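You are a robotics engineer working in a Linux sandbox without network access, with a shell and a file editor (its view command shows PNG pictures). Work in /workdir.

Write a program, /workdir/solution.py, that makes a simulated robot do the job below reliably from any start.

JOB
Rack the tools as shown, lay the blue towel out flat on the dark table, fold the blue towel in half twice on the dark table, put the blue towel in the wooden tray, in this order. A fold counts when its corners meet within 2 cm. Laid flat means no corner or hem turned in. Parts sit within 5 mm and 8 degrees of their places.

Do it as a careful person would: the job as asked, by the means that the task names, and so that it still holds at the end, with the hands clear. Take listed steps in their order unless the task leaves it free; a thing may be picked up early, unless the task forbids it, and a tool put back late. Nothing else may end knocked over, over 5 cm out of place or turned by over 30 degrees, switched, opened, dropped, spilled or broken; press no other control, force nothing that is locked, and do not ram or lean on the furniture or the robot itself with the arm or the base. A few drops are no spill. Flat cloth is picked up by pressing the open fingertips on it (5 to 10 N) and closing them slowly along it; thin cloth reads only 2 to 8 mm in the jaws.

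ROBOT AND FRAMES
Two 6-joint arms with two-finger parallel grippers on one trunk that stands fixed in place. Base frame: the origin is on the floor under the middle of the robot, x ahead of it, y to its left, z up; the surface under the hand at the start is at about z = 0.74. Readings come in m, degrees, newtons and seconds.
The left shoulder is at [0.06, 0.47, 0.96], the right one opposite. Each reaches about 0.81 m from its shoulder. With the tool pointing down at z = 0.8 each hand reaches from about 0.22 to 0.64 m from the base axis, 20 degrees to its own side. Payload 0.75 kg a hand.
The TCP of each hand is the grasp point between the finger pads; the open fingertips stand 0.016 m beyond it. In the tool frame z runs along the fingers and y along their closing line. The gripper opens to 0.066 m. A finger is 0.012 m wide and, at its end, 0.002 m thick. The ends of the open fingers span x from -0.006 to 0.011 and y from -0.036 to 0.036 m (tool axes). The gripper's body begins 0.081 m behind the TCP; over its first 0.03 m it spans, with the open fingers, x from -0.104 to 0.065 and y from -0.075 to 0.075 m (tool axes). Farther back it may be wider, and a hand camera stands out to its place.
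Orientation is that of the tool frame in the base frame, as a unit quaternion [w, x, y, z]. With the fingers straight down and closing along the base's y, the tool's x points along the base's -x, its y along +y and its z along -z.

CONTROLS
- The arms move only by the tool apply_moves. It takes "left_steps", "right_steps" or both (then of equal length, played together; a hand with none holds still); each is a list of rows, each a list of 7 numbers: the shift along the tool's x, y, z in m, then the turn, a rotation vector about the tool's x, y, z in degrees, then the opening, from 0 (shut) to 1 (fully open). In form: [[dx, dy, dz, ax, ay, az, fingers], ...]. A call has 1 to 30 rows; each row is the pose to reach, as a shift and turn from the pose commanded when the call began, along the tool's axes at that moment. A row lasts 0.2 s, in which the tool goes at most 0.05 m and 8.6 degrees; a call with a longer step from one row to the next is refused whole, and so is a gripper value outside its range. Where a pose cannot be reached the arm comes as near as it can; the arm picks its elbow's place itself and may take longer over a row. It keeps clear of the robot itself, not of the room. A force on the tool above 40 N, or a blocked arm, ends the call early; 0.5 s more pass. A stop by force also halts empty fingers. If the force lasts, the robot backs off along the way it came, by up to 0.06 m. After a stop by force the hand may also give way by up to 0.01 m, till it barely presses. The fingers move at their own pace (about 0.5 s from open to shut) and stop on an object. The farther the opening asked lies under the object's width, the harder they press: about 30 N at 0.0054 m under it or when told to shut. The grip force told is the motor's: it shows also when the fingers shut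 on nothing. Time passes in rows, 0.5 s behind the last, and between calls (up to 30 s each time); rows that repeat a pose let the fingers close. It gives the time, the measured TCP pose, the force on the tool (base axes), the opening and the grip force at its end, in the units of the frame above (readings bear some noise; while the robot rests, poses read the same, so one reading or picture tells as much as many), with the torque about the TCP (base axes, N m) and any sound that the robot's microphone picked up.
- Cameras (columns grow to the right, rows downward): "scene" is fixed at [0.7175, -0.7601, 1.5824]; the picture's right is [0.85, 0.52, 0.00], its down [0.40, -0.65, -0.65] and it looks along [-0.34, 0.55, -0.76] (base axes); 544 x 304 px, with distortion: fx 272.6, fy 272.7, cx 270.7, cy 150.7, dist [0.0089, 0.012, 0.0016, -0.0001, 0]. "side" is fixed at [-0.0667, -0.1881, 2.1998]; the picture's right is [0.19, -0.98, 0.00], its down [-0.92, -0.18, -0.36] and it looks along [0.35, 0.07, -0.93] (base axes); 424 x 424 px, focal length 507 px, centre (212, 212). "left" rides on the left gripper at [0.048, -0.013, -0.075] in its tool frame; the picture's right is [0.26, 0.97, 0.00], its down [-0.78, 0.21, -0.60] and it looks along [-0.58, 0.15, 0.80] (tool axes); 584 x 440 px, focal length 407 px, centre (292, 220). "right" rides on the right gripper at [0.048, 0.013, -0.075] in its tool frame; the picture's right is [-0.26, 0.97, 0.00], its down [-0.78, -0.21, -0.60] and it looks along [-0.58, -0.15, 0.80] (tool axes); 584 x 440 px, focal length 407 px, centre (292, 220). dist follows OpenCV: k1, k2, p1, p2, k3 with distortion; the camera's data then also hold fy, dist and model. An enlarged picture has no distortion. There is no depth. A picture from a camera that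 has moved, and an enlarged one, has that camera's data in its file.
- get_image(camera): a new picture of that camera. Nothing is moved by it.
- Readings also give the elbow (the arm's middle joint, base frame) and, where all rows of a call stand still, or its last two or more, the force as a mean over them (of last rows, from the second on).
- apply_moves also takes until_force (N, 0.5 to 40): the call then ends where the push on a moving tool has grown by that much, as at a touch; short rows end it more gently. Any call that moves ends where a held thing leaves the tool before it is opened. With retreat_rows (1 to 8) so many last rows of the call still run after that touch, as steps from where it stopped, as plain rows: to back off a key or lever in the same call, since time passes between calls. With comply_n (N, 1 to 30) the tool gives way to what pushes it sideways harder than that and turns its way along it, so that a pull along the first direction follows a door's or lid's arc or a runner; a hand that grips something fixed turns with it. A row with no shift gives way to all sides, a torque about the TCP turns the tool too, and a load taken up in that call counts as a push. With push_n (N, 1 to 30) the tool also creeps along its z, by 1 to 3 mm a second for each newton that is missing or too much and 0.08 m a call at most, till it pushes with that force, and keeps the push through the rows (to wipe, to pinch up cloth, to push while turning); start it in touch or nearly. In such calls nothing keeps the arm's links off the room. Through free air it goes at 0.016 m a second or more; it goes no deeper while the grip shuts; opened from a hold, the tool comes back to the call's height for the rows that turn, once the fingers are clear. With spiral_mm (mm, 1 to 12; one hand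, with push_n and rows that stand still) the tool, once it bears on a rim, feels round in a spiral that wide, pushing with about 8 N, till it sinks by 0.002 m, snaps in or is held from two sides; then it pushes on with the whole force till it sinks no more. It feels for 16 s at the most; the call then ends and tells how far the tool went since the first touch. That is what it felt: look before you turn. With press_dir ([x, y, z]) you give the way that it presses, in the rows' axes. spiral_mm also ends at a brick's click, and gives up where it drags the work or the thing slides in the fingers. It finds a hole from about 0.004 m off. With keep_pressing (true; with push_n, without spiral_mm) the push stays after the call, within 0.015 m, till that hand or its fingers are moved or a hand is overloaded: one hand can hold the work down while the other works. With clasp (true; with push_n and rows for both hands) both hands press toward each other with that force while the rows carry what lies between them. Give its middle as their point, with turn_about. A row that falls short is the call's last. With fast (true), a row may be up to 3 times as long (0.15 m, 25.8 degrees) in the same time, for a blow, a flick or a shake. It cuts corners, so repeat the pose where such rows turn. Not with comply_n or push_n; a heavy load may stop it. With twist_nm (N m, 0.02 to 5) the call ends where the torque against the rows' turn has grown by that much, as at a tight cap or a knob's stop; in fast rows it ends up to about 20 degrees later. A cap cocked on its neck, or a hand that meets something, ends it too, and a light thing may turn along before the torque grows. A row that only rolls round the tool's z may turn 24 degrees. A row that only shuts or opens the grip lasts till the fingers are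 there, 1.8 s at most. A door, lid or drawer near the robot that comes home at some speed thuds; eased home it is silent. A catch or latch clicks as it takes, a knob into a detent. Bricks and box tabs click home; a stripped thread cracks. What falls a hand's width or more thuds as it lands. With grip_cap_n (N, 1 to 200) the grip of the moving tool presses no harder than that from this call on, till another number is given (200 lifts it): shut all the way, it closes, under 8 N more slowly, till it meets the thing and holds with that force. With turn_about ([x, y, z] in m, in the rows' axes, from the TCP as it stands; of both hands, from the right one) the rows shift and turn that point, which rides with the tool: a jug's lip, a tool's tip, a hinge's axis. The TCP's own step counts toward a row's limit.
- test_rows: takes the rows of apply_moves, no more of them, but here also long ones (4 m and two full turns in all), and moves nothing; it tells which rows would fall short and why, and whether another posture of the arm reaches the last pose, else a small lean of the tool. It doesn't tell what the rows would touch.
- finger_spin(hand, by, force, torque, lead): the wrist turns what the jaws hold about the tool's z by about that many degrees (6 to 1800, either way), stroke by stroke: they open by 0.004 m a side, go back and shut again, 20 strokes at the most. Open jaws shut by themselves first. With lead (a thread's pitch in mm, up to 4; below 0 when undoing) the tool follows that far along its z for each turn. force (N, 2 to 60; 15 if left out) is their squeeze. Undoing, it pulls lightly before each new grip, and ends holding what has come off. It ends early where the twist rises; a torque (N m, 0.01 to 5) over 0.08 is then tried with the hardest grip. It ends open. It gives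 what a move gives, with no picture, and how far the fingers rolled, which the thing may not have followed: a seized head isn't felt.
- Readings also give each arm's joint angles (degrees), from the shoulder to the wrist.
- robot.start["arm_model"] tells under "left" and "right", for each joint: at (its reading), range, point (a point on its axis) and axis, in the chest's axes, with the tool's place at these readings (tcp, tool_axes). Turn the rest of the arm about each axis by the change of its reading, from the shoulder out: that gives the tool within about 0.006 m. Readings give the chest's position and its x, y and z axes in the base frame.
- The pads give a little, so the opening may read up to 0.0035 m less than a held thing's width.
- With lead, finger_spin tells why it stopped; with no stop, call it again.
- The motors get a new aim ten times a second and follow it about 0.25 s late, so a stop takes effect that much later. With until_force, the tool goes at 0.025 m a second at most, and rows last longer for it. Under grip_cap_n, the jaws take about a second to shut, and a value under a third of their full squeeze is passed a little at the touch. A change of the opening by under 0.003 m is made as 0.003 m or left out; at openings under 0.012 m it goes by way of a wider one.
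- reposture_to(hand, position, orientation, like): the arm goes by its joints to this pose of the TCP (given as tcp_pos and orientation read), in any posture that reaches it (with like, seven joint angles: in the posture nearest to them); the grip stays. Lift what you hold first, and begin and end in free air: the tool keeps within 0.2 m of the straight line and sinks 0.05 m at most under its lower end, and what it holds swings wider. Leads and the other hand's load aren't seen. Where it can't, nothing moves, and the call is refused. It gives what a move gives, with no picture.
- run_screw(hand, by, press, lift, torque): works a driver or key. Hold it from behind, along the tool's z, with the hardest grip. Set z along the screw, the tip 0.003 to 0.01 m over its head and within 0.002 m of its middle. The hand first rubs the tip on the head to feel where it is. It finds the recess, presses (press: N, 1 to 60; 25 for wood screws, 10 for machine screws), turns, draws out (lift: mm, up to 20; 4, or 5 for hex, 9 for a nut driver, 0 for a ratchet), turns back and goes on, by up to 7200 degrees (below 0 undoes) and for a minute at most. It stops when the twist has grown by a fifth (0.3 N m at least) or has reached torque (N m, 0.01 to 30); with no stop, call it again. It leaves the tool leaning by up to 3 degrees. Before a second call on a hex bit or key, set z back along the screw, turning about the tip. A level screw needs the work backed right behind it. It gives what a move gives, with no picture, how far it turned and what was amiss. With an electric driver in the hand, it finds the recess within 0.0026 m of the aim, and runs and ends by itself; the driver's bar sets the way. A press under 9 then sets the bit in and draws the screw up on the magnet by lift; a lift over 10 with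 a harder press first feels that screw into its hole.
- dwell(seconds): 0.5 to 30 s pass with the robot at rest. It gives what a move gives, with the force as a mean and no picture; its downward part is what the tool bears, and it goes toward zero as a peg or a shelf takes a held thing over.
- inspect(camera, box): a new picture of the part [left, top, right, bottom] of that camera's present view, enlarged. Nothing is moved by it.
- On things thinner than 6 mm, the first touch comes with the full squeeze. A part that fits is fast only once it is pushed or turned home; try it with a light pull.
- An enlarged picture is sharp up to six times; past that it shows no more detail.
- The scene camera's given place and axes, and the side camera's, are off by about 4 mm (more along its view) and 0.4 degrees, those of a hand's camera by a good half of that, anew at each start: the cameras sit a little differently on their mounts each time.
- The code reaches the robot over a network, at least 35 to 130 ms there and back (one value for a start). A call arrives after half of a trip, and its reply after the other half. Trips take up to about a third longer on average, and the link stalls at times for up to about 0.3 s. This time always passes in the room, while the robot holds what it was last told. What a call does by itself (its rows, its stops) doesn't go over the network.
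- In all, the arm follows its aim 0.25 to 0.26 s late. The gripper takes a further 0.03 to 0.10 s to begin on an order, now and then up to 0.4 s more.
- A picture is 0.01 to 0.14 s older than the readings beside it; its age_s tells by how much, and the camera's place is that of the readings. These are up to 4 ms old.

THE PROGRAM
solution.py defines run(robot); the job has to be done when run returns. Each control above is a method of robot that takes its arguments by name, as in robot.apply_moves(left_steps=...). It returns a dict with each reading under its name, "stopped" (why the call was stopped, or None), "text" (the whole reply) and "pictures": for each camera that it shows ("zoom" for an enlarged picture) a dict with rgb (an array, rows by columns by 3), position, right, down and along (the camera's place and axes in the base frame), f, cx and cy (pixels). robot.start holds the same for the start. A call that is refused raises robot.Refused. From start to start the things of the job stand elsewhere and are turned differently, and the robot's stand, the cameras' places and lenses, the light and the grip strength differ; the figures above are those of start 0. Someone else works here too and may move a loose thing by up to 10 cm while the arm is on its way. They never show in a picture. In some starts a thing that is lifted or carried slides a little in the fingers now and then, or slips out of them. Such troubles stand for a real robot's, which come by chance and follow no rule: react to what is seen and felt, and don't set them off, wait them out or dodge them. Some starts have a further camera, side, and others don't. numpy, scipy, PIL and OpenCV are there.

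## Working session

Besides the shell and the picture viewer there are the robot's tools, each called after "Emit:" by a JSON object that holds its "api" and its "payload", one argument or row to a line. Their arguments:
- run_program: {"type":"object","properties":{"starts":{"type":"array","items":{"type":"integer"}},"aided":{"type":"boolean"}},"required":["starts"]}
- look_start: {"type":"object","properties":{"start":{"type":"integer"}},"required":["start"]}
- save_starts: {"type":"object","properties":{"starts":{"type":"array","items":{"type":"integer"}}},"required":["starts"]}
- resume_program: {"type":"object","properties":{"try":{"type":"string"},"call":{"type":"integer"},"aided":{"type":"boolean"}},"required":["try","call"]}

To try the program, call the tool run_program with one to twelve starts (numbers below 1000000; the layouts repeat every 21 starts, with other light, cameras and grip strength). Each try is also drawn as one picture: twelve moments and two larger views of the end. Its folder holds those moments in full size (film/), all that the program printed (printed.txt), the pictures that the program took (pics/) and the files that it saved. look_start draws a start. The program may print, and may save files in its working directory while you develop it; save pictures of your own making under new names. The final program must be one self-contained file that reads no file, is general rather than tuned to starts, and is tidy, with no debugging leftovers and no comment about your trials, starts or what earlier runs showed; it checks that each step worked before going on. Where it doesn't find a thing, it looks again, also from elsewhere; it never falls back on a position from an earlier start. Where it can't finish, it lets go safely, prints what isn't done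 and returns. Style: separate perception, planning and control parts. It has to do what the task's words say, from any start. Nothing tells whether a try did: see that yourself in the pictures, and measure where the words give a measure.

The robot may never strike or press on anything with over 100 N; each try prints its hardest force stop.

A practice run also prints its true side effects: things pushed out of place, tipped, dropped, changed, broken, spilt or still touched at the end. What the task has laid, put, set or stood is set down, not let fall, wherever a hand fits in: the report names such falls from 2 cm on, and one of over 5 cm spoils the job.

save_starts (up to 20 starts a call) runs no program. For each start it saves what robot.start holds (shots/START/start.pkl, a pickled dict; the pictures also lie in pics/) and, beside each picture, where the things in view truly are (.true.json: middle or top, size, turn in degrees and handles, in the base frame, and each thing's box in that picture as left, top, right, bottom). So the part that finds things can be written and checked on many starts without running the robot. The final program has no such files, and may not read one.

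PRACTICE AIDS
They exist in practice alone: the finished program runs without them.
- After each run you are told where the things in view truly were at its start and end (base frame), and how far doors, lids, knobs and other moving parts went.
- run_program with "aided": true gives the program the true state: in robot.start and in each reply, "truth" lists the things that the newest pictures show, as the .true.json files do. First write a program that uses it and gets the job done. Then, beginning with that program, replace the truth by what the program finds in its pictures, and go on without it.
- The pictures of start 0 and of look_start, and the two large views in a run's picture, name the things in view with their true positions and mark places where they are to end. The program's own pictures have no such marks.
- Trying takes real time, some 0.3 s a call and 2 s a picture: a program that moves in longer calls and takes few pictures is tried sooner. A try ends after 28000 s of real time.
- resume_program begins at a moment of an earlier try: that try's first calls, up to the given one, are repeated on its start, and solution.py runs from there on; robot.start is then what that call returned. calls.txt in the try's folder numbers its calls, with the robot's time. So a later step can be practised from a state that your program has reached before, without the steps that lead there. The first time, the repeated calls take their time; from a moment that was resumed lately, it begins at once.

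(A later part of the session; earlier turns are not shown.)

```bash
cd /workdir; sed -n 255,285p src/r_towel.py; cat src/m_control.py
```

```text
        note('hung', start, corners_now(self))  #DEV
        for x, height in ((start - 0.005, free + 0.012), (start - 0.075, free - 0.012), (start - 0.13, free - 0.05), (end + 0.02, 0.035), (end, 0.02)):
            self.bring(hang, (x, centre[1]), height)
        note('edge', corners_now(self), [(self.arms[h].fingertip * 1e3).round() for h in hang.yaws])  #DEV
        corners = {}
        for hand in HANDS:
            self.let_go([hand])
            view = self.view_from_above(hand, np.array([end + free - 0.03, centre[1] + SIDE[hand] * 0.15]), 0.30)
            towel = view and TowelMap([view])
            if not (towel and towel.found and towel.outline[:, 0].max() > TABLE_FRONT + 0.12):
                raise Slip
            corners[hand] = towel.outer_corner([1.0, SIDE[hand]])
            note('far', hand, corners[hand], corners_now(self, False))  #DEV
            self.pin({hand: corners[hand]}, (centre[0] + TOWEL_SHORT / 2 - end - free) * AHEAD)
        self.drag(corners, centre)

    def set_down(self, centre):
        """Put on the table whatever the hands still hold, and open them."""
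        idle = [hand for hand in HANDS if not self.holds(hand)]
        for hand in idle:
            if self.arms[hand].grip == 0 or self.arms[hand].fingertip[2] < TABLE_Z + 0.03:
                self.let_go([hand])
        for hand in sorted(HANDS, key=lambda hand: -self.arms[hand].fingertip[0]):
            arm = self.arms[hand]
            if self.holding() == [hand] and (arm.fingertip[2] > TABLE_Z + 0.08 or arm.fingertip[0] < TABLE_FRONT + 0.03):
                self.park(OTHER[hand])
                with suppress(Slip, Trouble):
                    for z in (max(arm.fingertip[2], TABLE_Z + 0.40), TABLE_Z + 0.04):
                        self.carry(centre + [0.03, 0.05 * SIDE[hand]], z, np.zeros(2), {hand: self.yaws()[hand]})
            if arm.grip == 0:
                self.let_go([hand])
# ======================================================================================
# Control: moving the arms
# ======================================================================================

NO_CAP = 200.0  # the grip cap that leaves the full squeeze
SLACK = np.array([0.12, 0.85, 0.37, 0.1, 0.15, 0.1])  # how far each joint's friction lets it trail its command, either way
JOINT_STIFFNESS = 4.0  # N m a degree
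TOOL_STIFFNESS = 800.0  # N a metre, upward


class Arm:
    """What is known of one arm: its model, the joint angles last commanded and the latest readings."""

    def __init__(self, hand, start):
        self.hand = hand
        self.model = ArmModel(hand, start)
        self.take_readings(start)
        self.command = self.joints
        self.command_known = True
        self.slack, self.sag = np.zeros((2, 6))
        self.grip = self.width

    def take_readings(self, reply):
        w, x, y, z = reply[self.hand + "_orientation"]
        self.read = Pose(np.array(reply[self.hand + "_tcp_pos"]), Rotation.from_quat([x, y, z, w]).as_matrix())
        self.angles = [float(angle) for angle in reply[self.hand + "_joint angles"]]
        self.force = np.array(reply.get(self.hand + "_mean force", reply[self.hand + "_force"]))
        self.width = reply[self.hand + "_gripper_width"]
        self.squeeze = reply[self.hand + "_finger_force"]

    @property
    def joints(self):
        return self.model.true_joints(self.read, self.angles)

    @property
    def command(self):
        """The true joint angles that the arm would have without the sag and friction of its joints."""
        return self._sent + self.model.errors[:6]

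    @command.setter
    def command(self, q):
        self._sent = q - self.model.errors[:6]

    @property
    def pose(self):
        """Where the tool truly is."""
        return self.model.forward(self.joints)

    @property
    def aim(self):
        return self.model.forward(self.command)

    @property
    def fingertip(self):
        return self.pose.p + self.pose.R @ FINGERTIP

    def allowing_for_lag(self, target):
        """The aim that brings the tool to the target if it keeps its present lag."""
        pose, aim = self.pose, self.aim
        return Pose(target.p + aim.p - pose.p, aim.R @ pose.R.T @ target.R)

    def take_commands(self, path):
        """Note the commands that were just run. Over short moves the sag is averaged, since each ends a little off by chance."""
        weight = 1.0 if np.abs(path[-1] - self.command).max() > 4.0 else 0.75
        for step in np.diff(np.vstack([self.command, path]), axis=0):
            self.slack = np.clip(self.slack + step, -SLACK, SLACK)
        self.command = path[-1]
        self.sag += weight * (self.command - self.slack - self.joints - self.sag)

    def leading(self, target):
        """Commands that take up the joints' slack at once and then lead the tool straight to the target."""
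        path = self.model.straight(self.joints, target)
        way = path[-1] - (self.command - self.slack - self.sag)
        return np.vstack([self.command, path + self.sag + np.where(np.abs(way) > 0.06, np.sign(way) * SLACK, self.slack)])

    def give_under(self, force):
        """How far the commands have to run ahead of the joints for a push of this force straight down."""
        heights = self.model.forward(self.joints + 0.01 * np.vstack([np.zeros(6), np.eye(6)])).p[:, 2]
        return force * (heights[0] - heights[1:]) / np.radians(0.01) / JOINT_STIFFNESS

    def rows(self, path, grips):
        p, R = self.model.forward(self._sent)
        poses = self.model.forward(path - self.model.errors[:6])
        shifts, turns = (poses.p - p) @ R, to_rotvec(R.T @ poses.R)
        return np.column_stack([shifts, turns, np.clip(grips / MAX_OPENING, 0.0, 1.0)]).tolist()


def eased(count):
    """Fractions of a way for so many rows, with a gentle start and end."""
    speed = np.minimum(np.minimum(np.arange(count) + 1, count - np.arange(count)), 2.5)
    return np.cumsum(speed) / speed.sum()


def resampled(path, fractions):
    return np.stack([np.interp(fractions, np.linspace(0.0, 1.0, len(path)), column) for column in path.T], -1)


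class Body:
    """Both arms and the cameras. All poses and angles are true ones; the readings' errors are dealt with here."""

    ROW_TIME = 0.2

    def __init__(self, robot):
        self.robot = robot
        self.room = Room()
        self.arms = {hand: Arm(hand, robot.start) for hand in HANDS}
        self.models = {hand: arm.model for hand, arm in self.arms.items()}
        self.planners = {hand: Planner(self.arms[hand], self.arms[OTHER[hand]], self.room) for hand in HANDS}
        self.fixed_cameras = [name for name in robot.start["pictures"] if name not in HANDS]
        self.reply = robot.start

    def _call(self, name, **arguments):
        try:
            self.reply = getattr(self.robot, name)(**arguments)
        except self.robot.Refused as refusal:
            note('REFUSED', name, refusal)  #DEV
            raise Trouble("the robot refused a call: %s" % refusal) from refusal
        for arm in self.arms.values():
            arm.take_readings(self.reply)

    def look(self, camera, box=None):
        """A new view, or this part of it enlarged, with the robot's own parts marked as blocked."""
        if box is None:
            picture = self.robot.get_image(camera=camera)["pictures"][camera]
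        else:
            picture = self.robot.inspect(camera=camera, box=box)["pictures"]["zoom"]
        view = View(picture, self.models[camera], self.arms[camera].width) if camera in HANDS else View(picture)
        for hand, arm in self.arms.items():
            if hand != camera:
                view.hide_balls(*arm.model.balls(arm.joints, arm.width))
        return view

    def wait(self, seconds):
        self._call("dwell", seconds=seconds)

    def play(self, rows, grips=None, **how):
        """Run rows of joint angles, the same number for each hand. Returns whether all of them were run."""
        count = len(next(iter(rows.values())))
        grips = {hand: np.broadcast_to((grips or {}).get(hand, self.arms[hand].grip), count) for hand in rows}
        for part in np.array_split(np.arange(count), -(-count // 30)):
            steps = {hand + "_steps": self.arms[hand].rows(rows[hand][part], grips[hand][part]) for hand in rows}
            self._call("apply_moves", **steps, **how)
            cut_short = bool(self.reply["stopped"]) or any("out of reach" in key for key in self.reply)
            for hand in rows:
                arm = self.arms[hand]
                arm.grip = float(grips[hand][part[-1]])
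                arm.take_commands(rows[hand][part])
                if cut_short:
                    arm.command, arm.command_known, arm.sag = arm.joints, False, np.zeros(6)
                elif "push_n" in how:
                    aim = arm.aim
                    way = aim.R @ how.get("press_dir", (0.0, 0.0, 1.0))
                    crept = way * ((arm.pose.p - aim.p) @ way + 0.003)
                    arm.command, arm.command_known = arm.model.inverse(Pose(aim.p + crept, aim.R)), False
            if cut_short:
                return False
        return True

    def follow(self, paths, speed=0.2, hold=0, grips=None, **how):
        """Lead the hands along their paths in step, at this speed at the most, and stay for some rows."""
        fine = np.linspace(0.0, 1.0, 129)
        costs = np.full(128, 1e-4)
        for hand, path in paths.items():
            q = resampled(path, fine)
            p, R = self.models[hand].forward(q)
            costs = np.max([costs, length(np.diff(p, axis=0)) / (speed * self.ROW_TIME), np.abs(np.diff(q, axis=0)).max(1) / 12.0,
                            length(to_rotvec(np.swapaxes(R[:-1], 1, 2) @ R[1:])) / 7.8], 0)
        count = int(np.ceil(costs.sum()))
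        while np.diff(eased(count), prepend=0.0).max() * costs.sum() > 1.0:
            count += 1
        stations = np.interp(np.append(eased(count), [1.0] * hold) * costs.sum(), np.append(0.0, np.cumsum(costs)), fine)
        return self.play({hand: resampled(path, stations) for hand, path in paths.items()}, grips, **how)

    def glide(self, goals, speed=0.2, hold=0, grips=None):
        """Go straight to these postures."""
        paths = {hand: self.models[hand].glide(self.arms[hand].command, goal) for hand, goal in goals.items()}
        return self.follow(paths, speed, hold, grips)

    def travel(self, goals, speed=0.2, hold=0, grips=None, gap=0.03, **how):
        """Go to these postures by free routes; both arms at once if they keep clear of each other that way."""
        for hand in goals:
            self.regain_command(hand)
        if len(goals) == 2:
            paths = {hand: self.planners[hand].route(goal, gap, other=False, **how) for hand, goal in goals.items()}
            apart = [self.planners["left"].clearance(paths["left"], other=other, **how) for other in (paths["right"], False)]
            if (apart[0] >= np.minimum(apart[1], min(apart[0][0], apart[0][-1], 0.03))).all():
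                return self.follow(paths, speed, hold, grips)
        order = sorted(goals, key=lambda hand: -self.planners[hand].clearance(goals[hand], **how))
        return all([self.follow({hand: self.planners[hand].route(goals[hand], gap, **how)}, speed, hold, grips) for hand in order])

    def shift(self, aims, speed=0.1, hold=0, grips=None, **how):
        """Move the aims straight to poses nearby."""
        paths = {hand: self.models[hand].straight(self.arms[hand].command, aim) for hand, aim in aims.items()}
        for hand, path in paths.items():
            if np.abs(np.diff(path, axis=0)).max() > 20.0:
                paths[hand] = self.models[hand].glide(self.arms[hand].command, path[-1])
        return self.follow(paths, speed, hold, grips, **how)

    def lift(self, hands, height, speed=0.1, **how):
        """Raise the hands by this height, or by as much of it as their joints allow."""
        aims = {}
        for hand in hands:
            arm = self.arms[hand]
            ease = arm.model.ease(arm.model.straight(arm.command, raised(arm.aim, height)))
            aims[hand] = raised(arm.aim, height * np.cumprod(ease[1:] > min(ease[0], 0.0) - 1.0).mean())
        return self.shift(aims, speed, **how)

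    def settle(self, targets, speed=0.08, **how):
        """Move so that the tools, not just their aims, come to the targets."""
        return self.shift({hand: self.arms[hand].allowing_for_lag(t) for hand, t in targets.items()}, speed, 1, **how)

    def steer(self, hand, target, speed=0.08):
        """Bring the tool straight to a target nearby, as exactly as the joints' friction allows."""
        return self.follow({hand: self.arms[hand].leading(target)}, speed, 1)

    def home_in(self, hand, target, tolerance):
        """Come down to just over the target, and try for a while to get plumb over it within the tolerance."""
        for count, height in enumerate((0.009, 0.0045, 0.004, 0.0035, 0.003, 0.003)):
            if count < 2 or length((self.arms[hand].pose.p - target.p)[:2]) > tolerance:
                self.steer(hand, raised(target, height))
                miss(self, hand, raised(target, height))  #DEV

    def sink(self, hand, goal, force, beyond=0.0):
        """Go plumb down to the goal or so far beyond, pushing with up to this force or till something clicks; then ease off.

        Returns how far over the goal the tool stays, and whether there was a click.
        """
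        arm, push, click = self.arms[hand], 0.0, False
        for _ in range(25):
            height, more = arm.pose.p[2] - goal.p[2], min(4.0, force + 0.5 - push)
            if click or push >= force or height < 0.0015 - beyond:
                break
            if push > 2.5:
                plumb = 0.6 * (arm.model.inverse(raised(goal, height)) - arm.joints)
                went = self.follow({hand: np.array([arm.command, arm.command + plumb + arm.give_under(more)])}, 0.08, 1)
            else:
                push, more = push / 2, min(more, TOOL_STIFFNESS * (height + beyond))
                went = self.steer(hand, raised(goal, height - more / TOOL_STIFFNESS))
            push = max(push + more - TOOL_STIFFNESS * (height - (arm.pose.p[2] - goal.p[2])), 0.0) * went
            click = "snap" in (self.reply.get("heard") or "")
            miss(self, hand, goal, 'push %.0f' % push)  #DEV
            if not went:
                break
        if push > 2.5:
            self.follow({hand: np.array([arm.command, arm.command - arm.give_under(np.clip(arm.force[2], 0.0, push))])}, 0.08, 1)
            miss(self, hand, goal, 'eased')  #DEV
        return arm.pose.p[2] - goal.p[2], click

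    def set_grips(self, grips, rows=1, **how):
        """Open or shut the fingers evenly over so many rows, the arms at rest."""
        t = np.arange(1, rows + 1) / rows
        ramps = {hand: self.arms[hand].grip + t * (grip - self.arms[hand].grip) for hand, grip in grips.items()}
        return self.play({hand: np.tile(self.arms[hand].command, (rows, 1)) for hand in grips}, ramps, **how)

    def pushing(self, hands, force, way=-UP):
        """What a call needs to push with this force: one hand this way, two hands each along its fingers."""
        first, *others = hands
        return {"push_n": force} if others else {"push_n": force, "press_dir": (self.arms[first].aim.R.T @ way).tolist()}

    def press(self, hands, force, rows, way=-UP, **how):
        """Creep on till the tools push with that force."""
        return self.set_grips({hand: self.arms[hand].grip for hand in hands}, rows, **self.pushing(hands, force, way), **how)

    def regain_command(self, hand):
        """In free air, give the arm an absolute pose again after a call that ended at an unknown one."""
        arm = self.arms[hand]
        if not arm.command_known:
            pose = raised(arm.read, 0.008)
            x, y, z, w = Rotation.from_matrix(pose.R).as_quat()
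            with suppress(Trouble):
                self._call("reposture_to", hand=hand, position=pose.p.tolist(), orientation=[w, x, y, z], like=arm.angles)
                arm.command, arm.command_known = arm.model.inverse(pose) + arm.model.errors[:6], True
```

```bash
cd /workdir; cat src/e_towel_sight.py; cat exp/cl10.py; cat exp/dev3.py | head -120
```

```text
# ======================================================================================
# Perception: the towel
# ======================================================================================

TOWEL_LONG, TOWEL_SHORT = 0.365, 0.265
TOWEL_DIAGONAL = float(np.hypot(TOWEL_LONG, TOWEL_SHORT))
FLAT_SIZE = np.array([0.379, 0.279])  # of the flat towel's outline in a map
FOLDED_SIZES = {1: np.array([0.379, 0.142]), 2: np.array([0.187, 0.142])}  # likewise, after so many true folds
FOLDED_SPARE = {1: np.array([0.010, 0.005]), 2: np.array([0.006, 0.006])}  # by how much these may be exceeded
CLOTH_Z = TABLE_Z + 0.002
ROUGH = 2.0  # the flaw of a hem's end that is no true corner


def disc(radius):
    return cv2.getStructuringElement(cv2.MORPH_ELLIPSE, (2 * int(round(radius)) + 1,) * 2)


def largest_part(mask):
    labels, count = ndimage.label(mask)
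    return labels == 1 + np.argmax(np.bincount(labels.ravel())[1:]) if count else mask > 0


def warmth(view):
    """Logarithm of red over blue at each pixel."""
    rgb = cv2.GaussianBlur(view.rgb.astype(np.float32), (0, 0), 0.6) + 8.0
    return np.log(rgb[..., 0] / rgb[..., 2])


def blue_part(view):
    rgb = cv2.GaussianBlur(view.rgb.astype(np.float32), (0, 0), 1.0)
    blue = (warmth(view) < -0.1) & (rgb[..., 2] > rgb[..., 1]) & (rgb[..., 2] > 35)
    return cv2.morphologyEx(blue.astype(np.uint8), cv2.MORPH_OPEN, disc(1))


def cloth_part(view, distance):
    """Pixels of the towel where it lies about so far off against the table, and how white each pixel is (0 to 1)."""
    per_metre = view.K[0, 0] / distance
    blue, warm = blue_part(view), warmth(view)
    body = cv2.morphologyEx(blue, cv2.MORPH_CLOSE, disc(0.008 * per_metre))
    near = cv2.dilate(body, disc(0.010 * per_metre))
    stripes = (cv2.erode(body - blue, disc(1)) & view.clear) > 0
    ground = ((cv2.dilate(near, disc(0.015 * per_metre)) - near) & view.clear) > 0
    if stripes.sum() < 20 or ground.sum() < 20:
        return body, np.zeros_like(warm)
    white = np.median(warm[stripes])
    pale = warm < (white + np.median(warm[ground])) / 2
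    darkest = cv2.erode(cv2.GaussianBlur(warm, (0, 0), 1.0), disc(0.009 * per_metre))
    return (cv2.morphologyEx(body | (near & pale), cv2.MORPH_OPEN, disc(1)),
            np.clip((warm - darkest) / np.maximum(white - darkest, 0.08), 0.0, 1.0))


def way_to_stripe(views, place, way):
    """How far along the way from this place the nearest white stripe lies; None if none shows."""
    steps = np.arange(-0.05, 0.05, 0.0005)
    spots = at_height(place + steps[:, None, None] * way + np.linspace(-0.008, 0.012, 6)[:, None] * across(way), CLOTH_Z)
    view = max(views, key=lambda v: v.sees(spots).mean())
    profile = view.sample(warmth(view), view.project(spots)[0]).mean(1)
    ridge = ndimage.gaussian_filter1d(profile, 5.0) - ndimage.gaussian_filter1d(profile, 25.0)
    best = np.argmax(ridge * (np.abs(steps) < 0.021))
    return steps[best] if view.sees(spots[max(best - 20, 0):best + 20]).mean() > 0.9 and abs(steps[best]) < 0.02 else None


Tip = namedtuple("Tip", "place inward angle")
Corner = namedtuple("Corner", "place inward long_edge flaw")
Hem = namedtuple("Hem", "ends length")
Rectangle = namedtuple("Rectangle", "centre axes size")


class TowelMap:
    """The towel's outline on the table, from one or more views."""

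    def __init__(self, views, z=CLOTH_Z, chart=Chart((0.20, -0.90), (1.0, 0.55), 0.0015)):
        self.views, self.chart = views, chart
        votes, weights = np.zeros((2,) + chart.shape, np.float32)
        self.whiteness, best = np.zeros((2,) + chart.shape, np.float32)
        places = chart.places()
        for view in views:
            height = view.pose.p[2] - z
            weight = view.coverage(chart, z, 0.5) * (height ** 2 / (height ** 2 + length(places - view.pose.p[:2]) ** 2)) ** 4
            cloth, whiteness = cloth_part(view, 1.15 * height)
            votes += weight * view.flatten(cloth * 255, chart, z) / 255.0
            self.whiteness[weight > best] = view.flatten(whiteness, chart, z)[weight > best]
            best = np.maximum(best, weight)
            weights += weight
        self.seen = weights > 0
        self.mask = ndimage.binary_fill_holes(largest_part(votes > 0.55 * weights))
        self.area = self.mask.sum() * chart.step ** 2
        self.found = self.area > 0.001
        if self.found:
            contour = max(cv2.findContours(self.mask.astype(np.uint8), cv2.RETR_EXTERNAL, cv2.CHAIN_APPROX_NONE)[0], key=len)
            self.outline = chart.place(contour[:, 0, ::-1])
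            self.centre = places[self.mask].mean(0)

    def unseen_rim(self):
        """Places next to the outline that no view shows."""
        rim = cv2.dilate(self.mask.astype(np.uint8), disc(5)) > 0
        return self.chart.place(np.argwhere(rim & ~self.seen))

    def around(self, places, radius=0.03):
        """Within the radius of each place: the share of cloth, the way toward it and the share that is seen."""
        offsets = (np.argwhere(disc(8)) - 8) * radius / 8
        spots = np.asarray(places)[..., None, :] + offsets
        cloth = self.chart.sample(self.mask, spots)
        return cloth.mean(-1), unit(cloth @ offsets), self.chart.sample(self.seen, spots).mean(-1)

    def tips(self):
        """The pointed places of the outline that are in full view, sharpest first."""
        share, inward, seen = self.around(self.outline)
        share = ndimage.gaussian_filter1d(share, 1.5, mode="wrap")
        peaks = (share == ndimage.minimum_filter1d(share, int(0.04 / self.chart.step), mode="wrap")) & (share < 0.42) & (seen > 0.8)
        return sorted((Tip(self.outline[i], inward[i], 360.0 * share[i]) for i in np.flatnonzero(peaks)), key=lambda c: c.angle)

    def tip_near(self, place, reach):
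        return min((c for c in self.tips() if length(c.place - place) < reach), key=lambda c: length(c.place - place), default=None)

    def stripes_near(self, place):
        """The direction of the stripes on the cloth round this place."""
        chart = Chart.around(place, 0.045, 0.001)
        inside = cv2.erode((self.chart.sample(self.mask, chart.places()) > 0.9).astype(np.uint8), disc(3))
        total = 0j
        for view in self.views:
            shade = cv2.GaussianBlur(view.flatten(warmth(view), chart, CLOTH_Z), (0, 0), 1.0)
            slope = np.gradient(shade, axis=0) + 1j * np.gradient(shade, axis=1)
            total += (slope ** 2)[(inside & cv2.erode(view.coverage(chart).astype(np.uint8), disc(3))) > 0].sum()
        return across(direction(np.degrees(np.angle(total)) / 2))

    def corner(self, tip):
        """The tip as a corner of the towel. Its flaw is under 1 if it looks like a true one that lies flat."""
        first = np.argmin(length(self.outline - tip.place))
        middles, edges, crooked = [], [], []
        for step in (1, -1):
            run = self.outline[(first + step * np.arange(45)) % len(self.outline)]
            run = run[np.abs(length(run - tip.place) - 0.029) < 0.021]
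            if len(run) < 5:
                return Corner(tip.place, tip.inward, across(tip.inward), np.inf)
            middles.append(run.mean(0))
            edge = np.linalg.svd(run - middles[-1])[2][0]
            edges.append(edge * np.sign(edge @ (middles[-1] - tip.place)))
            crooked.append(np.std(run @ across(edge)))
        normals = across(np.array(edges))
        meeting = np.linalg.lstsq(normals, (normals * middles).sum(1), rcond=None)[0]
        stripes = self.stripes_near(tip.place + 0.035 * tip.inward)
        skew = np.abs(normals @ stripes)
        flaws = (abs(edges[0] @ edges[1]) / 0.3, skew.min() / 0.25, length(meeting - tip.place) / 0.008, max(crooked) / 0.0018)
        return Corner(meeting if flaws[2] < 1 else tip.place, unit(edges[0] + edges[1]), edges[np.argmin(skew)], max(flaws))

    def corners(self):
        return [self.corner(tip) for tip in self.tips()]

    def stripes_follow(self, start, end):
        """The share of this line on which the stripes run along it."""
        chart = Chart(np.minimum(start, end) - 0.04, np.maximum(start, end) + 0.04, 0.002)
        shade = ndimage.gaussian_filter(self.chart.sample(self.whiteness, chart.places()), 1.0)
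        slope = (np.gradient(shade, axis=0) + 1j * np.gradient(shade, axis=1)) / complex(*across(unit(end - start)))
        grain = ndimage.gaussian_filter(slope ** 2 * ndimage.binary_erosion(self.chart.sample(self.mask, chart.places()) > 0.5, disc(2)), 5.0)
        return np.mean(chart.sample(np.cos(np.angle(grain)) * (grain != 0), np.linspace(start, end, 20)) > 0.7)

    def rough_end(self, tip, way, inward):
        """A corner that stands for this crumpled tip, where a long edge ends that runs this way with the cloth inward of it."""
        along, depth = np.array([way, inward]) @ (self.outline - tip).T
        beside = depth[(np.abs(along + 0.022) < 0.006) & (np.abs(depth) < 0.05)]
        return Corner(tip + inward * (beside.min() - 0.004 if len(beside) else 0.0), unit(inward - way), -way, ROUGH)

    def hems_from_corners(self):
        """Long edges that lie uppermost all the way from a true corner to another tip."""
        hems = []
        for corner, end in permutations(self.corners(), 2):
            way, span = unit(end.place - corner.place), length(end.place - corner.place)
            if corner.flaw <= min(1.6, end.flaw) and 0.27 < span < TOWEL_LONG + 0.03 and corner.long_edge @ way > 0.9:
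                inward = across(way) * np.sign(across(way) @ corner.inward)
                if self.stripes_follow(corner.place + 0.035 * (inward + way), end.place + 0.025 * inward - 0.08 * way) > 0.6:
                    true = end.flaw < 1.3 and end.long_edge @ way < -0.9 and end.inward @ inward > 0
                    hems.append(Hem([corner, end if true else self.rough_end(end.place, way, inward)], span))
        return hems

    def hems_on_outline(self):
        """The stretches of the outline where a long edge lies open: a stripe runs along it at a set depth."""
        rim = ndimage.gaussian_filter1d(self.outline, 2.0, axis=0, mode="wrap")
        along = unit(np.roll(rim, -5, 0) - np.roll(rim, 5, 0))
        inward = across(along) * np.sign(self.chart.sample(self.mask, rim + 0.006 * across(along)).mean() - 0.5)
        depths = np.arange(0.001, 0.028, 0.001)
        white = self.chart.sample(self.whiteness, rim[:, None] + depths[:, None] * inward[:, None]) > 0.5
        deepest = (white * depths).max(1)
        corners = [c for c in self.corners() if c.flaw < 1.3]
        hems = []
        for low, high in ((0.0015, 0.008), (0.0095, 0.018)):
            good = ndimage.median_filter((deepest > low) & (deepest < high), 25, mode="wrap")
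            order = np.roll(np.arange(len(rim)), -np.argmin(good))
            for (part,) in ndimage.find_objects(ndimage.label(good[order])[0]):
                run = order[part]
                if len(run) < 60:
                    continue
                ends = []
                for piece in (run[:24], run[:-25:-1]):
                    edge = unit(rim[piece[-1]] - rim[piece[6]])
                    rough = Corner(rim[piece[0]], unit(edge + unit(inward[piece[6:]].mean(0))), edge, ROUGH)
                    ends.append(next((c for c in corners if length(c.place - rough.place) < 0.035 and c.long_edge @ edge > 0.9), rough))
                line = np.concatenate([[ends[0].place], rim[run[20:-20:10]], [ends[1].place]])
                hems.append(Hem(ends, length(np.diff(line, axis=0)).sum()))
        return hems

    def gaps(self, places):
        """How far these places are from the outline."""
        return length(np.asarray(places)[..., None, :] - self.outline).min(-1)

    def misfit(self, size):
        """How far the outline is from being a rectangle of this size, the longer side first."""
        box = self.rectangle()
        return max(np.abs(box.size - size).max(), self.gaps(box.centre + (square_rim(21) * box.size) @ box.axes).max())

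    def share(self):
        """How much of the flat towel's area shows."""
        return self.area / FLAT_SIZE.prod()

    def unevenness(self):
        """Under 1 if the whole towel shows, with straight edges and four square corners."""
        return max((1.0 - self.share()) / 0.045, self.misfit(FLAT_SIZE) / 0.0155)

    def is_folded(self, times, leeway):
        """Whether the outline is that of the towel folded so many times with its corners on each other."""
        excess = self.rectangle().size - FOLDED_SIZES[times]
        return (excess < FOLDED_SPARE[times] + leeway).all() and self.misfit(FOLDED_SIZES[times]) < 0.012 + leeway

    def lies_in(self, box):
        return (np.abs((self.outline - box.centre) @ box.axes.T) < box.size / 2 + 0.004).all()

    def outer_corner(self, way):
        return self.outline[np.argmax(self.outline @ way)]

    def middle_line(self, place, way):
        """The middle of the cloth on the line through this place."""
        steps = np.arange(-0.25, 0.25, 0.001)
        line = place + steps[:, None] * way
        cloth = self.chart.sample(self.mask, line[:, None] + np.linspace(-0.015, 0.015, 7)[:, None] * across(way)).mean(1)
        return cloth @ line / cloth.sum()

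    def edge_from(self, place, way):
        """Where the cloth ends on the way from this place."""
        steps = np.arange(0.0005, 0.1, 0.001)
        return place + way * 0.001 * self.chart.sample(self.mask, place + steps[:, None] * way).sum()

    def middle_from_stripe(self, way):
        """How far along the way the towel's middle line lies from the stripe next to it."""
        found = [way_to_stripe(self.views, self.middle_line(self.centre + side * across(way), way), way) for side in np.linspace(-0.1, 0.1, 7)]
        return np.clip(-np.median([step for step in found if step is not None] or 0.0), -0.004, 0.004)

    def rectangle(self):
        """The smallest rectangle round the outline; its first axis is the longer one."""
        centre, size, angle = cv2.minAreaRect(self.outline.astype(np.float32))
        if size[0] < size[1]:
            size, angle = size[::-1], angle + 90.0
        return Rectangle(np.array(centre), turn(2, angle)[:2, :2].T, np.array(size))


TMAX=640
def main(robot):
    b,_=boot(robot);T=true_room(b,robot);X=Things(b);W=TowelWork(b,X);W.place=np.array(T['blue towel']['centre'][:2])
    t=T['wooden tray'];b.room.solids.pop('wooden tray');X.put('tray',Pose(at_height(t['centre'],TABLE_Z),turn(2,t['yaw'])))
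    if int(hashlib_key(robot))%21==14: remove(b,T,'shaker cap',np.array([.5,.52]))
    v=variant();VAR.update(tent=.015,over=.006,leeway=.006);VAR.update([{},dict(tent=.022,over=.009)][v%2]);note(VAR)
    while 1: W.fold_and_store();note('DONE')
def plan_pinch(pl,*a,**k):
    c=pinch_choices(pl,*a,**k);return (0,c[0]) if c else None
def tc(robot,k=None):
    c=np.array(robot.truth['blue towel']['own_corners']);return c if k is None else c[k]
def snap(b,h,tag=''):
    b.look(h);note(tag,'w %.4f'%b.arms[h].width,'F',b.arms[h].force.round(0),'tip',(b.arms[h].fingertip*1e3).round(0),corners(b.robot))
def ramp(b,grips,step=.005,hold=0):
    n=max(int(np.ceil(max(abs(b.arms[h].grip-g) for h,g in grips.items())/step)),1)
    qv=np.outer(np.arange(n+hold)%2,np.eye(6)[5])*0.8
    b.play({h:b.arms[h].command+qv for h in grips},{h:np.append(np.linspace(b.arms[h].grip,g,n+1)[1:],[g]*hold) for h,g in grips.items()})
def down(b,h,place,closing,opening,depth=-.005,slack=10):
    f=plan_pinch(b.planners[h],place,direction(closing),slack=slack,other=False);t=b.models[h].forward(f[1].posture)
    b.travel({h:b.models[h].inverse(raised(t,.06))},hold=1,grips={h:opening},gap=.015)
    for z in (.025,.008,depth): b.settle({h:raised(t,z)})
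    return t
def move(b,h,d,speed=.06,**k):
    a=b.arms[h].aim;b.shift({h:Pose(a.p+np.array(d),a.R)},speed,1,**k)
def variant():
    import fcntl
    with open('/workdir/exp/counter','r+') as f:
        fcntl.flock(f,fcntl.LOCK_EX);n=int(f.read() or 0);f.seek(0);f.write(str(n+1));f.truncate()
    note('variant',n);print('variant',n);return n
def remove(b,T,name,to,h='left'):
    t=T[name];c=np.array(t['centre']);b.room.solids.pop(name)
    f=plan_pinch(b.planners[h],c[:2],direction(0.),slack=90.,z=c[2]-.005,other=False);p=b.models[h].forward(f[1].posture)
    b.travel({h:b.models[h].inverse(raised(p,.09))},hold=1,grips={h:.066},gap=.015);b.settle({h:p});b.set_grips({h:0.});b.lift([h],.15)
    q=Pose(at_height(to,p.p[2]+.01),p.R);b.travel({h:b.models[h].inverse(raised(q,.12))},gap=.01);b.settle({h:q});b.set_grips({h:.066});b.lift([h],.15)
def shove(b,T,name,d,h='left'):
    t=T[name];c=np.array(t['centre']);b.room.solids.pop(name)
    f=plan_pinch(b.planners[h],c[:2],direction(0.),slack=90.,z=t['foot_top_z'][1],other=False);p=b.models[h].forward(f[1].posture)
    b.travel({h:b.models[h].inverse(raised(p,.05))},hold=1,grips={h:.02},gap=.015);b.settle({h:raised(p,.01)});b.settle({h:raised(p,-.006)});move(b,h,d);b.lift([h],.1)
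def edge_pinch(b,W,h,edge,way,d=.036,out=.012,L=5.,F=8.,an=1):
    a=b.arms[h];op=d+out
    f=plan_pinch(b.planners[h],edge+(d-op/2)*way,way,slack=0.,other=False);t=b.models[h].forward(f[1].posture);s=f[1].inner;W.inner[h]=s
    t=raised(tool_at(t.p+t.R@FINGERTIP,t.R@turn(0,-s*L)),op/2*abs(np.sin(np.radians(L)))-.002)
    b.travel({h:b.models[h].inverse(raised(t,.035))},hold=1,grips={h:op},gap=.005)
    for z in (.01,-.001): b.settle({h:raised(t,z)})
    b.press([h],F,4);l0=s*np.degrees(np.arcsin(a.pose.R[2,1]));b.look(h)
    W.work_fingers([h],np.append(np.linspace(op,0,9)[1:],[0.]*3),F,an,grip_cap_n=15);b.look(h)
    note('edge %.1f/%.0f'%(a.width*1e3,a.squeeze),'lean %.1f'%l0,'tip',(a.fingertip*1e3).round(),'off %.0f'%((a.fingertip[:2]-edge)@way*1e3),corners(b.robot))
VAR={}
def spread_of(robot):
    c=tc(robot);return 'D01 %.0f D23 %.0f D03 %.0f D12 %.0f max %.0f'%(*[1e3*length(c[i]-c[j]) for i,j in ((0,1),(2,3),(0,3),(1,2))],1e3*length(c[:,None]-c).max())
def tray_of(T):
    t=T['wooden tray'];return Rectangle(np.array(t['centre'][:2]),turn(2,t['yaw'])[:2,:2].T,0)
NAMES={'stand':'tool stand','shaker':'small shaker','strainer':'strainer top','jigger':'copper jigger','muddler':'walnut muddler','spoon':'short bar spoon','cap':'shaker cap','tray':'wooden tray','leaflet':'leaflet'}
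def miss(b,h,t,tag=''):
    a=b.arms[h];note('  miss',((a.pose.p-t.p)*1e3).round(1),to_rotvec(a.pose.R@t.R.T).round(1),'F',a.force.round(0),tag)
def told(b,name,pose):
    t=b.robot.truth.get(NAMES[name])
    if not t: return ''
    mid=pose.p+pose.R@(UP*(SHAFT_Z-.001 if name=='spoon' else t['size'][2]/2 if name=='stand' else SHAPES[name].height/2))
    return 'est-true %s tilt %.1f/%s'%(((mid-t['centre'])*1e3).round(1),np.degrees(np.arccos(min(pose.R[2,2],1))),t.get('tilt'))
def seated(b,name):
    T=b.robot.truth;t=T.get(NAMES[name]);s=T.get('tool stand')
    if not(t and s): return ''
    d=(np.array(t['centre'])-s['centre'])@turn(2,s['yaw']);w=HOLES['shaker'][:2] if name in STACK else HOLES[name][:2] if name in HOLES else (0,FORK_Y)
    return '%s foot %.3f tilt %s%s'%(((d[:2]-w)*1e3).round(1),t['foot_top_z'][0],t.get('tilt'),' yaw %.0f'%wrap(t['yaw']-s['yaw']) if name=='spoon' else '')
def true_wall(b):
    import sys;sys.path.insert(0,'/workdir/tools');from lay import things
    b.room.wall_y=things(int(hashlib_key(None))%21)['dark tableT']['top'][1]+.74
def offset(b,name):
    T=b.robot.truth;t=T.get(NAMES[name]);s=T.get(NAMES[PARTS[name].support])
    if PARTS[name].support=='stand' or not(t and s): return seated(b,name)
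    return '%s foot %.3f tilt %s/%s'%(((np.array(t['centre'])-s['centre'])[:2]*1e3).round(1),t['foot_top_z'][0],t.get('tilt'),s.get('tilt'))
def foot_off(b,name):
    T=b.robot.truth;t=T.get(NAMES[name]);s=T.get(NAMES[PARTS[name].support])
    if not(t and s): return ''
    c=np.array(s['centre'])+(turn(2,s['yaw'])@at_height(HOLES[name][:2],0) if name in HOLES else 0)
    return 'TRUE %s tilt %s'%(((np.array(t['centre'])-c)[:2]*1e3).round(1),t.get('tilt'))

def corners_now(W,look=True):
    if look: W.body.look('scene')
    return corners(W.body.robot)
```

```bash
cd /workdir; cat tools/o.sh; for s in 26 47 77 89 98 5 56; do echo "== $s"; grep -n -A22 "edge \(left\|right\)" runs/051_start$s/o.txt | grep -v "miss\|pressed\|hung\|dipped" | cut -c1-250 | head -20; done
```

```text
#!/bin/bash
for r in "$@"; do echo "== $r"; grep -v -E "pressed|matches|^  File|^    |hung${X:+|$X}" /workdir/runs/$r/o.txt | sed -E 's/array\(//g; s/np.float[0-9]+//g; s/ +/ /g; s/([0-9]\.[0-9]{3})[0-9]+/\1/g; s/ pos \[[^]]*\] lag \[[^]]*\]//; s/(place|inward|long_edge|flaw)=//g; s/Corner//g; s/\[ /[/g; s/[(),]//g; s/0\.([0-9])/.\1/g; s/ 74[012]\]/]/g; s/^\[([0-9]+) [0-9]+s\] pinched/~/; s/right/R/g; s/left/L/g' | cut -c1-${W:-170} | awk '/^~/{printf "%s ",$0;next}{print}'; done
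== 26
49:[191 312s] edge right [ 0.4273 -0.0315] [ 0.2827 -0.0276] [-0.  0.] [30, 0] [-2, -2]
50-[195 317s] surface -0.0005660113730588945
52-[202 327s] pinched right 0.0/1
54-[209 338s] pinched right 4.0/15
55-[210 338s] gathered [ 323 -205  744] [ 318 -202  748] [320 157 745] [318 151 744] open 0.49 D01 7 D23 6 D03 356 D12 359 max 362
56-[213 342s] tent [ 323 -205  743] [ 318 -203  748] [327 147 745] [324 141 744] open 0.47 D01 7 D23 7 D03 346 D12 350 max 352
58-[216 346s] gathered 0.004 23.9 (array([ 0.3701, -0.0357]), array([-0.1153,  0.008 ])) [ 314 -198  743] [ 312 -197  748] [319 138 745] [320 136 743] open 0.45 D01 5 D23 3 D03 334 D12 335 max 336
61-[226 363s] down [280 -28 745] [284 -20 751] [294 -11 741] [279 -31 741] open 0.25 [array([446., -32.]), array([ 452., -144.])]
62-[236 380s] MAP 3 share 0.254 misfit 0.0132 un 16.58 [0.199  0.1418] [np.float64(0.3), np.float64(0.8), np.float64(0.4), np.float64(1.4), np.float64(1.7)] [280 -28 745] [283 -20 751] [294 -11 741] [279 -31 741] open 0.27
63-[236 380s] STAGE 3 0 [0.199  0.1418] D01 10 D23 25 D03 5 D12 17 max 25
65-[242 393s] pinched right 3.2/15
66-[251 412s] tip Corner(place=array([ 0.5556, -0.0571]), inward=array([ 0.3451, -0.9386]), long_edge=array([ 0.9068, -0.4215]), flaw=np.float64(0.5036871755180594)) 0.1837497989838209 [ 483 -140  745] [ 519 -110  749] [554 -55 741] [ 511 -122  741] 
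68-[261 430s] pinched right 0.4/0
70-[268 440s] pinched right 0.7/1
== 47
56:[217 352s] edge right [ 0.4272 -0.0292] [ 0.2848 -0.0301] [-0.0072 -0.0001] [33, 3] [0, 0]
57-[221 357s] surface -1.3392377847809556e-05
59-[228 367s] pinched right 3.6/16
60-[229 367s] gathered [295 147 745] [296 150 741] [ 314 -203  745] [ 312 -201  746] open 0.48 D01 5 D23 3 D03 348 D12 353 max 353
61-[232 372s] tent [302 140 745] [304 143 741] [ 314 -204  745] [ 311 -202  746] open 0.46 D01 5 D23 4 D03 342 D12 347 max 347
63-[235 377s] gathered 0.0043 16.7 (array([ 0.369 , -0.0312]), array([-0.1112,  0.0002])) [271 105 741] [293 133 741] [ 308 -199  744] [ 305 -195  746] open 0.45 D01 36 D23 5 D03 302 D12 332 max 332
66-[245 393s] down [301  -1 741] [277 -27 741] [277 -24 747] [285 -15 748] open 0.25 [array([450., -29.]), array([ 451., -143.])]
67-[255 411s] MAP 3 share 0.260 misfit 0.0177 un 16.44 [0.2016 0.1475] [np.float64(0.4), np.float64(0.3), np.float64(1.2), np.float64(1.9), np.float64(2.0)] [300  -1 741] [276 -27 742] [276 -25 746] [284 -16 748] open 0.26
68-[255 411s] STAGE 3 0 [0.2016 0.1475] D01 35 D23 12 D03 23 D12 4 max 35
70-[261 424s] pinched right 4.3/15
71-[270 443s] tip Corner(place=array([ 0.5115, -0.1158]), inward=array([ 0.6433, -0.7656]), long_edge=array([0.9996, 0.0296]), flaw=np.float64(1.4732977203587108)) 0.16560715150293154 [ 574 -127  761] [ 543 -124  741] [ 511 -109  744] [ 507 -124  746
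73-[280 460s] pinched right 5.0/21
74-[302 505s] MAP 3 share 0.216 misfit 0.0279 un 17.42 [0.1987 0.1365] [np.float64(0.4), np.float64(2.0), np.float64(1.5), np.float64(3.1), np.float64(1.6), np.float64(2.2), np.float64(11.0)] [ 613 -140  741] [ 602 -210  741] [ 655 -271  750] [ 666 -
76-[309 519s] pinched right 2.9/30
77-[320 541s] tip Corner(place=array([ 0.347 , -0.0735]), inward=array([ 0.8909, -0.4542]), long_edge=array([-0.3317, -0.9434]), flaw=np.float64(6.08144180994163)) 0.32667007274032683 [ 334 -133  741] [344 -74 741] [ 632 -253  747] [ 650 -230  741] o
== 77
41:[180 306s] edge left [0.4243 0.0813] [0.2847 0.0809] [0. 0.] [0, 33] [0, 0]
42-[184 311s] surface 0.0014852664888248546
44-[191 322s] pinched left 1.9/14
45-[192 322s] gathered [323 262 741] [321 258 742] [327 -98 743] [312 -96 741] open 0.48 D01 5 D23 15 D03 358 D12 356 max 360
46-[195 326s] tent [322 265 741] [320 260 742] [331 -93 743] [315 -92 741] open 0.48 D01 5 D23 16 D03 357 D12 353 max 358
48-[198 330s] gathered 0.004 14.0 (array([0.3685, 0.0846]), array([ 0.1114, -0.0019])) [311 254 741] [310 251 743] [320 -83 743] [310 -85 741] open 0.46 D01 4 D23 10 D03 339 D12 334 max 339
51-[208 346s] down [289 -68 743] [295 -71 744] [304 -61 741] [291 -58 742] open 0.24 [array([450.,  58.]), array([448., -51.])]
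52-[219 365s] MAP 3 share 0.249 misfit 0.0175 un 16.69 [0.1965 0.141 ] [np.float64(0.5), np.float64(0.5), np.float64(0.3), np.float64(1.1)] [289 -68 743] [294 -71 744] [303 -62 741] [290 -58 742] open 0.25
53-[219 365s] STAGE 3 3 [0.1965 0.141 ] D01 6 D23 14 D03 10 D12 13 max 15
54-[221 371s] again tray 1.03
55-[221 371s] tray est-true [-7.7 -0.2  0. ] tilt 0.0/0
56-[223 374s] edge [ 0.4771 -0.0033] [-0.0049  0.    ]
58-[229 382s] pinched right 3.7/16
59-[230 382s] gathered [300 -65 744] [320 -69 745] [315 -60 741] [301 -56 742] open 0.23 D01 20 D23 15 D03 9 D12 11 max 23
60-[240 398s] MAP 3 share 0.237 misfit 0.0223 un 16.96 [0.1939 0.1424] [np.float64(0.6), np.float64(0.7), np.float64(0.8), np.float64(1.7)] [290 -59 744] [312 -66 745] [305 -55 741] [292 -51 742] open 0.25
61-[240 398s] STAGE 4 0 [0.1939 0.1424] D01 23 D23 14 D03 8 D12 14 max 25
63-[246 409s] pinched right 2.7/14
== 89
60:[244 393s] edge right [ 0.4272 -0.0295] [ 0.2835 -0.0297] [-0.0043 -0.    ] [30, 0] [0, 0]
61-[248 398s] surface 0.0006782488469887493
63-[255 409s] pinched right 0.0/10
64-[261 416s]    ! {'right hand out of reach, approached as far as the arm can': "row 4 (row 4: the arm would meet the robot's body; short by 0.0 m and 0.0 degrees)"}
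66-[262 417s]    ! {'right hand out of reach, approached as far as the arm can': "row 1 (row 1: the arm would meet the robot's body; short by 0.0 m and 0.0 degrees)"}
67-[263 422s] pinched right 3.9/14
68-[264 422s] gathered [312 153 746] [312 153 741] [ 317 -213  741] [ 315 -208  742] open 0.49 D01 5 D23 5 D03 361 D12 366 max 366
69-[267 426s] tent [314 151 746] [313 152 741] [ 317 -214  741] [ 315 -209  742] open 0.48 D01 5 D23 5 D03 360 D12 366 max 366
71-[270 431s] gathered 0.0042 17.9 (array([ 0.3673, -0.0334]), array([-0.1077,  0.001 ])) [301 139 746] [302 140 741] [ 307 -205  741] [ 305 -199  742] open 0.46 D01 5 D23 6 D03 338 D12 345 max 345
74-[280 448s] down [288  -9 741] [282 -13 744] [279 -15 745] [284 -13 746] open 0.24 [array([451., -34.]), array([ 453., -139.])]
75-[290 465s] MAP 3 share 0.255 misfit 0.0078 un 16.55 [0.1956 0.1437] [np.float64(0.3), np.float64(0.3), np.float64(0.9), np.float64(0.7)] [286  -9 741] [280 -13 744] [277 -15 745] [282 -14 746] open 0.26
76-[290 465s] STAGE 3 3 [0.1956 0.1437] D01 8 D23 5 D03 8 D12 4 max 12
77-[292 470s] again tray 1.14
78-[292 470s] tray est-true [-1.6 -2.   0. ] tilt 0.0/0
79-[294 474s] edge [ 0.4722 -0.0739] [0. 0.]
81-[300 482s] pinched right 12.3/12
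82-[301 482s] gathered [290 -10 741] [284 -14 744] [282 -16 745] [287 -15 746] open 0.24 D01 8 D23 5 D03 8 D12 3 max 11
== 98
35:[146 241s] edge left [0.4257 0.0839] [0.2863 0.0841] [-0.0036  0.    ] [0, 33] [0, 0]
36-[150 246s] surface 0.0016490059886299369
38-[157 256s] pinched left 0.0/3
40-[164 266s] pinched left 0.0/2
42-[172 276s] pinched left 2.7/15
43-[173 276s] gathered [328 248 743] [332 247 741] [308 -99 742] [311 -93 752] open 0.45 D01 5 D23 12 D03 342 D12 347 max 348
44-[176 280s] tent [329 255 743] [333 254 741] [311 -99 741] [314 -93 752] open 0.47 D01 5 D23 13 D03 348 D12 354 max 354
46-[179 285s] gathered 0.0023 17.2 (array([0.3667, 0.0908]), array([0.1076, 0.002 ])) [332 256 743] [336 255 741] [306 -92 742] [301 -70 752] open 0.45 D01 5 D23 25 D03 328 D12 348 max 349
49-[189 301s] down [292 -28 745] [275  63 763] [248  18 741] [327 -68 777] open 0.29 [array([452.,  55.]), array([453., -54.])]
50-[200 320s] MAP 3 share 0.303 misfit 0.0591 un 15.49 [0.2396 0.1883] [np.float64(3.5), np.float64(2.6), np.float64(2.3), np.float64(0.9), np.float64(0.4), np.float64(1.6)] [290 -30 744] [273  64 763] [247  18 741] [324 -77 766] open 0.32
51-[200 320s] STAGE 3 0 [0.2396 0.1883] D01 97 D23 125 D03 62 D12 57 max 150
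52-[200 320s] hems []
54-[206 334s] pinched right 3.4/20
55-[215 352s] tip Corner(place=array([0.4206, 0.0324]), inward=array([ 0.8795, -0.4759]), long_edge=array([0.9586, 0.2848]), flaw=np.float64(1.3771958253872225)) 0.2729351143694185 [ 490 -158  748] [494  39 770] [427  35 744] [ 529 -155  741] open 0.
57-[225 368s] pinched right 9.9/14
== 5
84:[359 599s] edge right [ 0.4273 -0.0276] [ 0.2851 -0.0289] [-0.012  -0.0002] [33, 3] [0, 0]
85-[363 604s] surface -0.0004298847697526975
87-[370 614s] pinched right 0.0/4
89-[377 625s] pinched right 1.9/30
90-[378 625s] gathered [ 325 -207  741] [ 317 -203  746] [317 156 744] [316 150 741] open 0.48 D01 10 D23 7 D03 357 D12 359 max 363
91-[381 629s] tent [ 325 -208  741] [ 317 -204  746] [319 154 744] [318 148 741] open 0.48 D01 10 D23 7 D03 356 D12 358 max 362
93-[384 634s] gathered 0.0042 17.7 (array([ 0.3714, -0.0326]), array([-0.1155,  0.0016])) [ 315 -199  741] [ 310 -198  746] [304 138 745] [306 136 741] open 0.46 D01 7 D23 5 D03 335 D12 336 max 337
94-[387 641s] time cap
== 56
56:[228 362s] edge left [0.4243 0.0848] [0.2863 0.0838] [0. 0.] [9, 30] [0, 0]
57-[232 367s] surface 0.0016808523092839422
59-[239 378s] pinched left 0.0/4
61-[246 388s] pinched left 0.0/12
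63-[254 400s] pinched left 4.5/14
64-[255 400s] gathered [358 249 743] [360 254 741] [ 314 -104  741] [ 314 -103  750] open 0.47 D01 6 D23 9 D03 355 D12 361 max 361
65-[258 404s] tent [359 251 743] [361 255 741] [ 314 -103  741] [ 314 -101  750] open 0.47 D01 5 D23 9 D03 355 D12 361 max 361
67-[261 409s] gathered 0.0025 17.1 (array([0.3669, 0.0898]), array([0.1054, 0.0035])) [356 251 743] [361 255 741] [ 313 -101  741] [302 -77 750] open 0.46 D01 7 D23 28 D03 332 D12 359 max 359
70-[271 426s] down [289 -31 743] [270  28 744] [235  41 740] [289 -78 741] open 0.33 [array([452.,  52.]), array([450., -53.])]
71-[282 446s] MAP 3 share 0.327 misfit 0.0548 un 14.96 [0.2478 0.1941] [np.float64(0.8), np.float64(0.7), np.float64(0.8), np.float64(2.2), np.float64(2.8), np.float64(9.0), np.float64(1.5)] [290 -31 743] [270  28 744] [235  41 740] [288 -78 741] ope
72-[282 446s] STAGE 3 0 [0.2478 0.1941] D01 62 D23 130 D03 47 D12 38 max 130
73-[282 446s] no pinch plan
74-[288 460s] MAP 3 share 0.313 misfit 0.0567 un 15.26 [0.2462 0.1893] [np.float64(1.4), np.float64(0.9), np.float64(0.4), np.float64(2.7), np.float64(0.8), np.float64(14.6)] [290 -31 743] [270  28 744] [235  41 740] [288 -78 741] open 0.34
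75-[288 460s] hems []
77-[296 479s] pinched right 2.5/14
78-[305 497s] tip Corner(place=array([0.4233, 0.021 ]), inward=array([ 0.722 , -0.6918]), long_edge=array([ 0.0427, -0.9991]), flaw=np.float64(0.24295086722927875)) 0.26375467638411754 [ 561 -145  741] [496  27 741] [428  22 741] [507 -62 754] open 0
```

```bash
cd /workdir/tools; cat sh.py; ls ../runs/051_start26/pics | sed -n 1,200p | tr '\n' ' ' | tail -c 900; echo; sed -n 188,228p ../runs/051_start26/calls.txt | cut -c1-110
```

```text
import sys
from lib import *
# usage: sh.py cols scale run:calls,... ...
cols=int(sys.argv[1]);sc=float(sys.argv[2]);ims=[];lab=[]
for a in sys.argv[3:]:
    run,calls=a.split(':');L,M,V=allviews(run,('left','right','scene','side'));S=[]
    for c in calls.split(','):
        if '-' in c: a,b=c.split('-');S+=range(int(a),int(b or 9999)+1)
        else: S.append(int(c))
    for c in S:
        if c not in V: continue
        v=V[c];im=v.rgb.copy();t=tr(v,'blue towel');hand=v.cam in HANDS
        im=up(im) if hand else im[:,:,::-1].copy()
        if t and not os.environ.get('NOT'):
            for k,p in enumerate(t['own_corners']):
                q,d=v.project(np.array(p))
                if d<=0.01: continue
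                q=np.array(v.size)-1-q if hand else q;q=tuple(int(x) for x in q);cv2.circle(im,q,4,(0,0,255),1);cv2.putText(im,str(k),(q[0]+5,q[1]),0,.5,(0,0,255),1)
        ims.append(im);lab.append(f"{run.split('start')[1]}:{c} {v.cam}")
mont(ims,'/workdir/view/a.png',cols,sc,lab)
ft.json 249_left.png 253_scene.json 253_scene.png 255_scene.json 255_scene.png 259_scene.json 259_scene.png 265_left.json 265_left.png 266_right.json 266_right.png 269_right.json 269_right.png 277_right.json 277_right.png 286_left.json 286_left.png 298_right.json 298_right.png 305_right.json 305_right.png 312_right.json 312_right.png 320_left.json 320_left.png 321_right.json 321_right.png 323_right.json 323_right.png 325_right.json 325_right.png 334_right.json 334_right.png 343_left.json 343_left.png 345_left.json 345_left.png 356_right.json 356_right.png 365_left.json 365_left.png 373_left.json 373_left.png 379_scene.json 379_scene.png 382_scene.json 382_scene.png 386_scene.json 386_scene.png 392_left.json 392_left.png 393_right.json 393_right.png 400_left.json 400_left.png 401_right.json 401_right.png 407_scene.json 407_scene.png 413_scene.json 413_scene.png 418_left.json 418_left.png 
188 308.6 s apply_moves
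189 310.2 s apply_moves
190 311.8 s apply_moves
191 311.9 s get_image
192 313.2 s apply_moves
193 314.6 s apply_moves
194 315.5 s apply_moves
195 316.9 s apply_moves
196 317.9 s apply_moves
197 319.4 s apply_moves
198 320.4 s apply_moves
199 321.4 s apply_moves
200 322.6 s apply_moves
201 323.9 s apply_moves
202 326.9 s apply_moves
203 326.9 s get_image
204 329.3 s apply_moves
205 330.9 s apply_moves
206 331.9 s apply_moves
207 333.1 s apply_moves
208 334.5 s apply_moves
209 337.5 s apply_moves
210 337.6 s get_image
211 339.9 s apply_moves
212 341.5 s apply_moves
213 341.6 s get_image
214 342.6 s apply_moves
215 345.6 s apply_moves
216 345.6 s get_image
217 346.7 s apply_moves
218 349.1 s apply_moves
219 353.5 s apply_moves
220 353.6 s get_image
221 356.2 s apply_moves
222 356.2 s get_image
223 359.2 s apply_moves
224 361.6 s apply_moves
225 362.8 s apply_moves
226 362.8 s get_image
227 363.8 s apply_moves
228 365.8 s apply_moves
```

```bash
cd /workdir/tools; rm -f ../view/a.png; python sh.py 4 .75 051_start26:191,203,210,213,216 051_start98:146,157,164,172,176,179 051_start89:255
```

```text
(no output)
```

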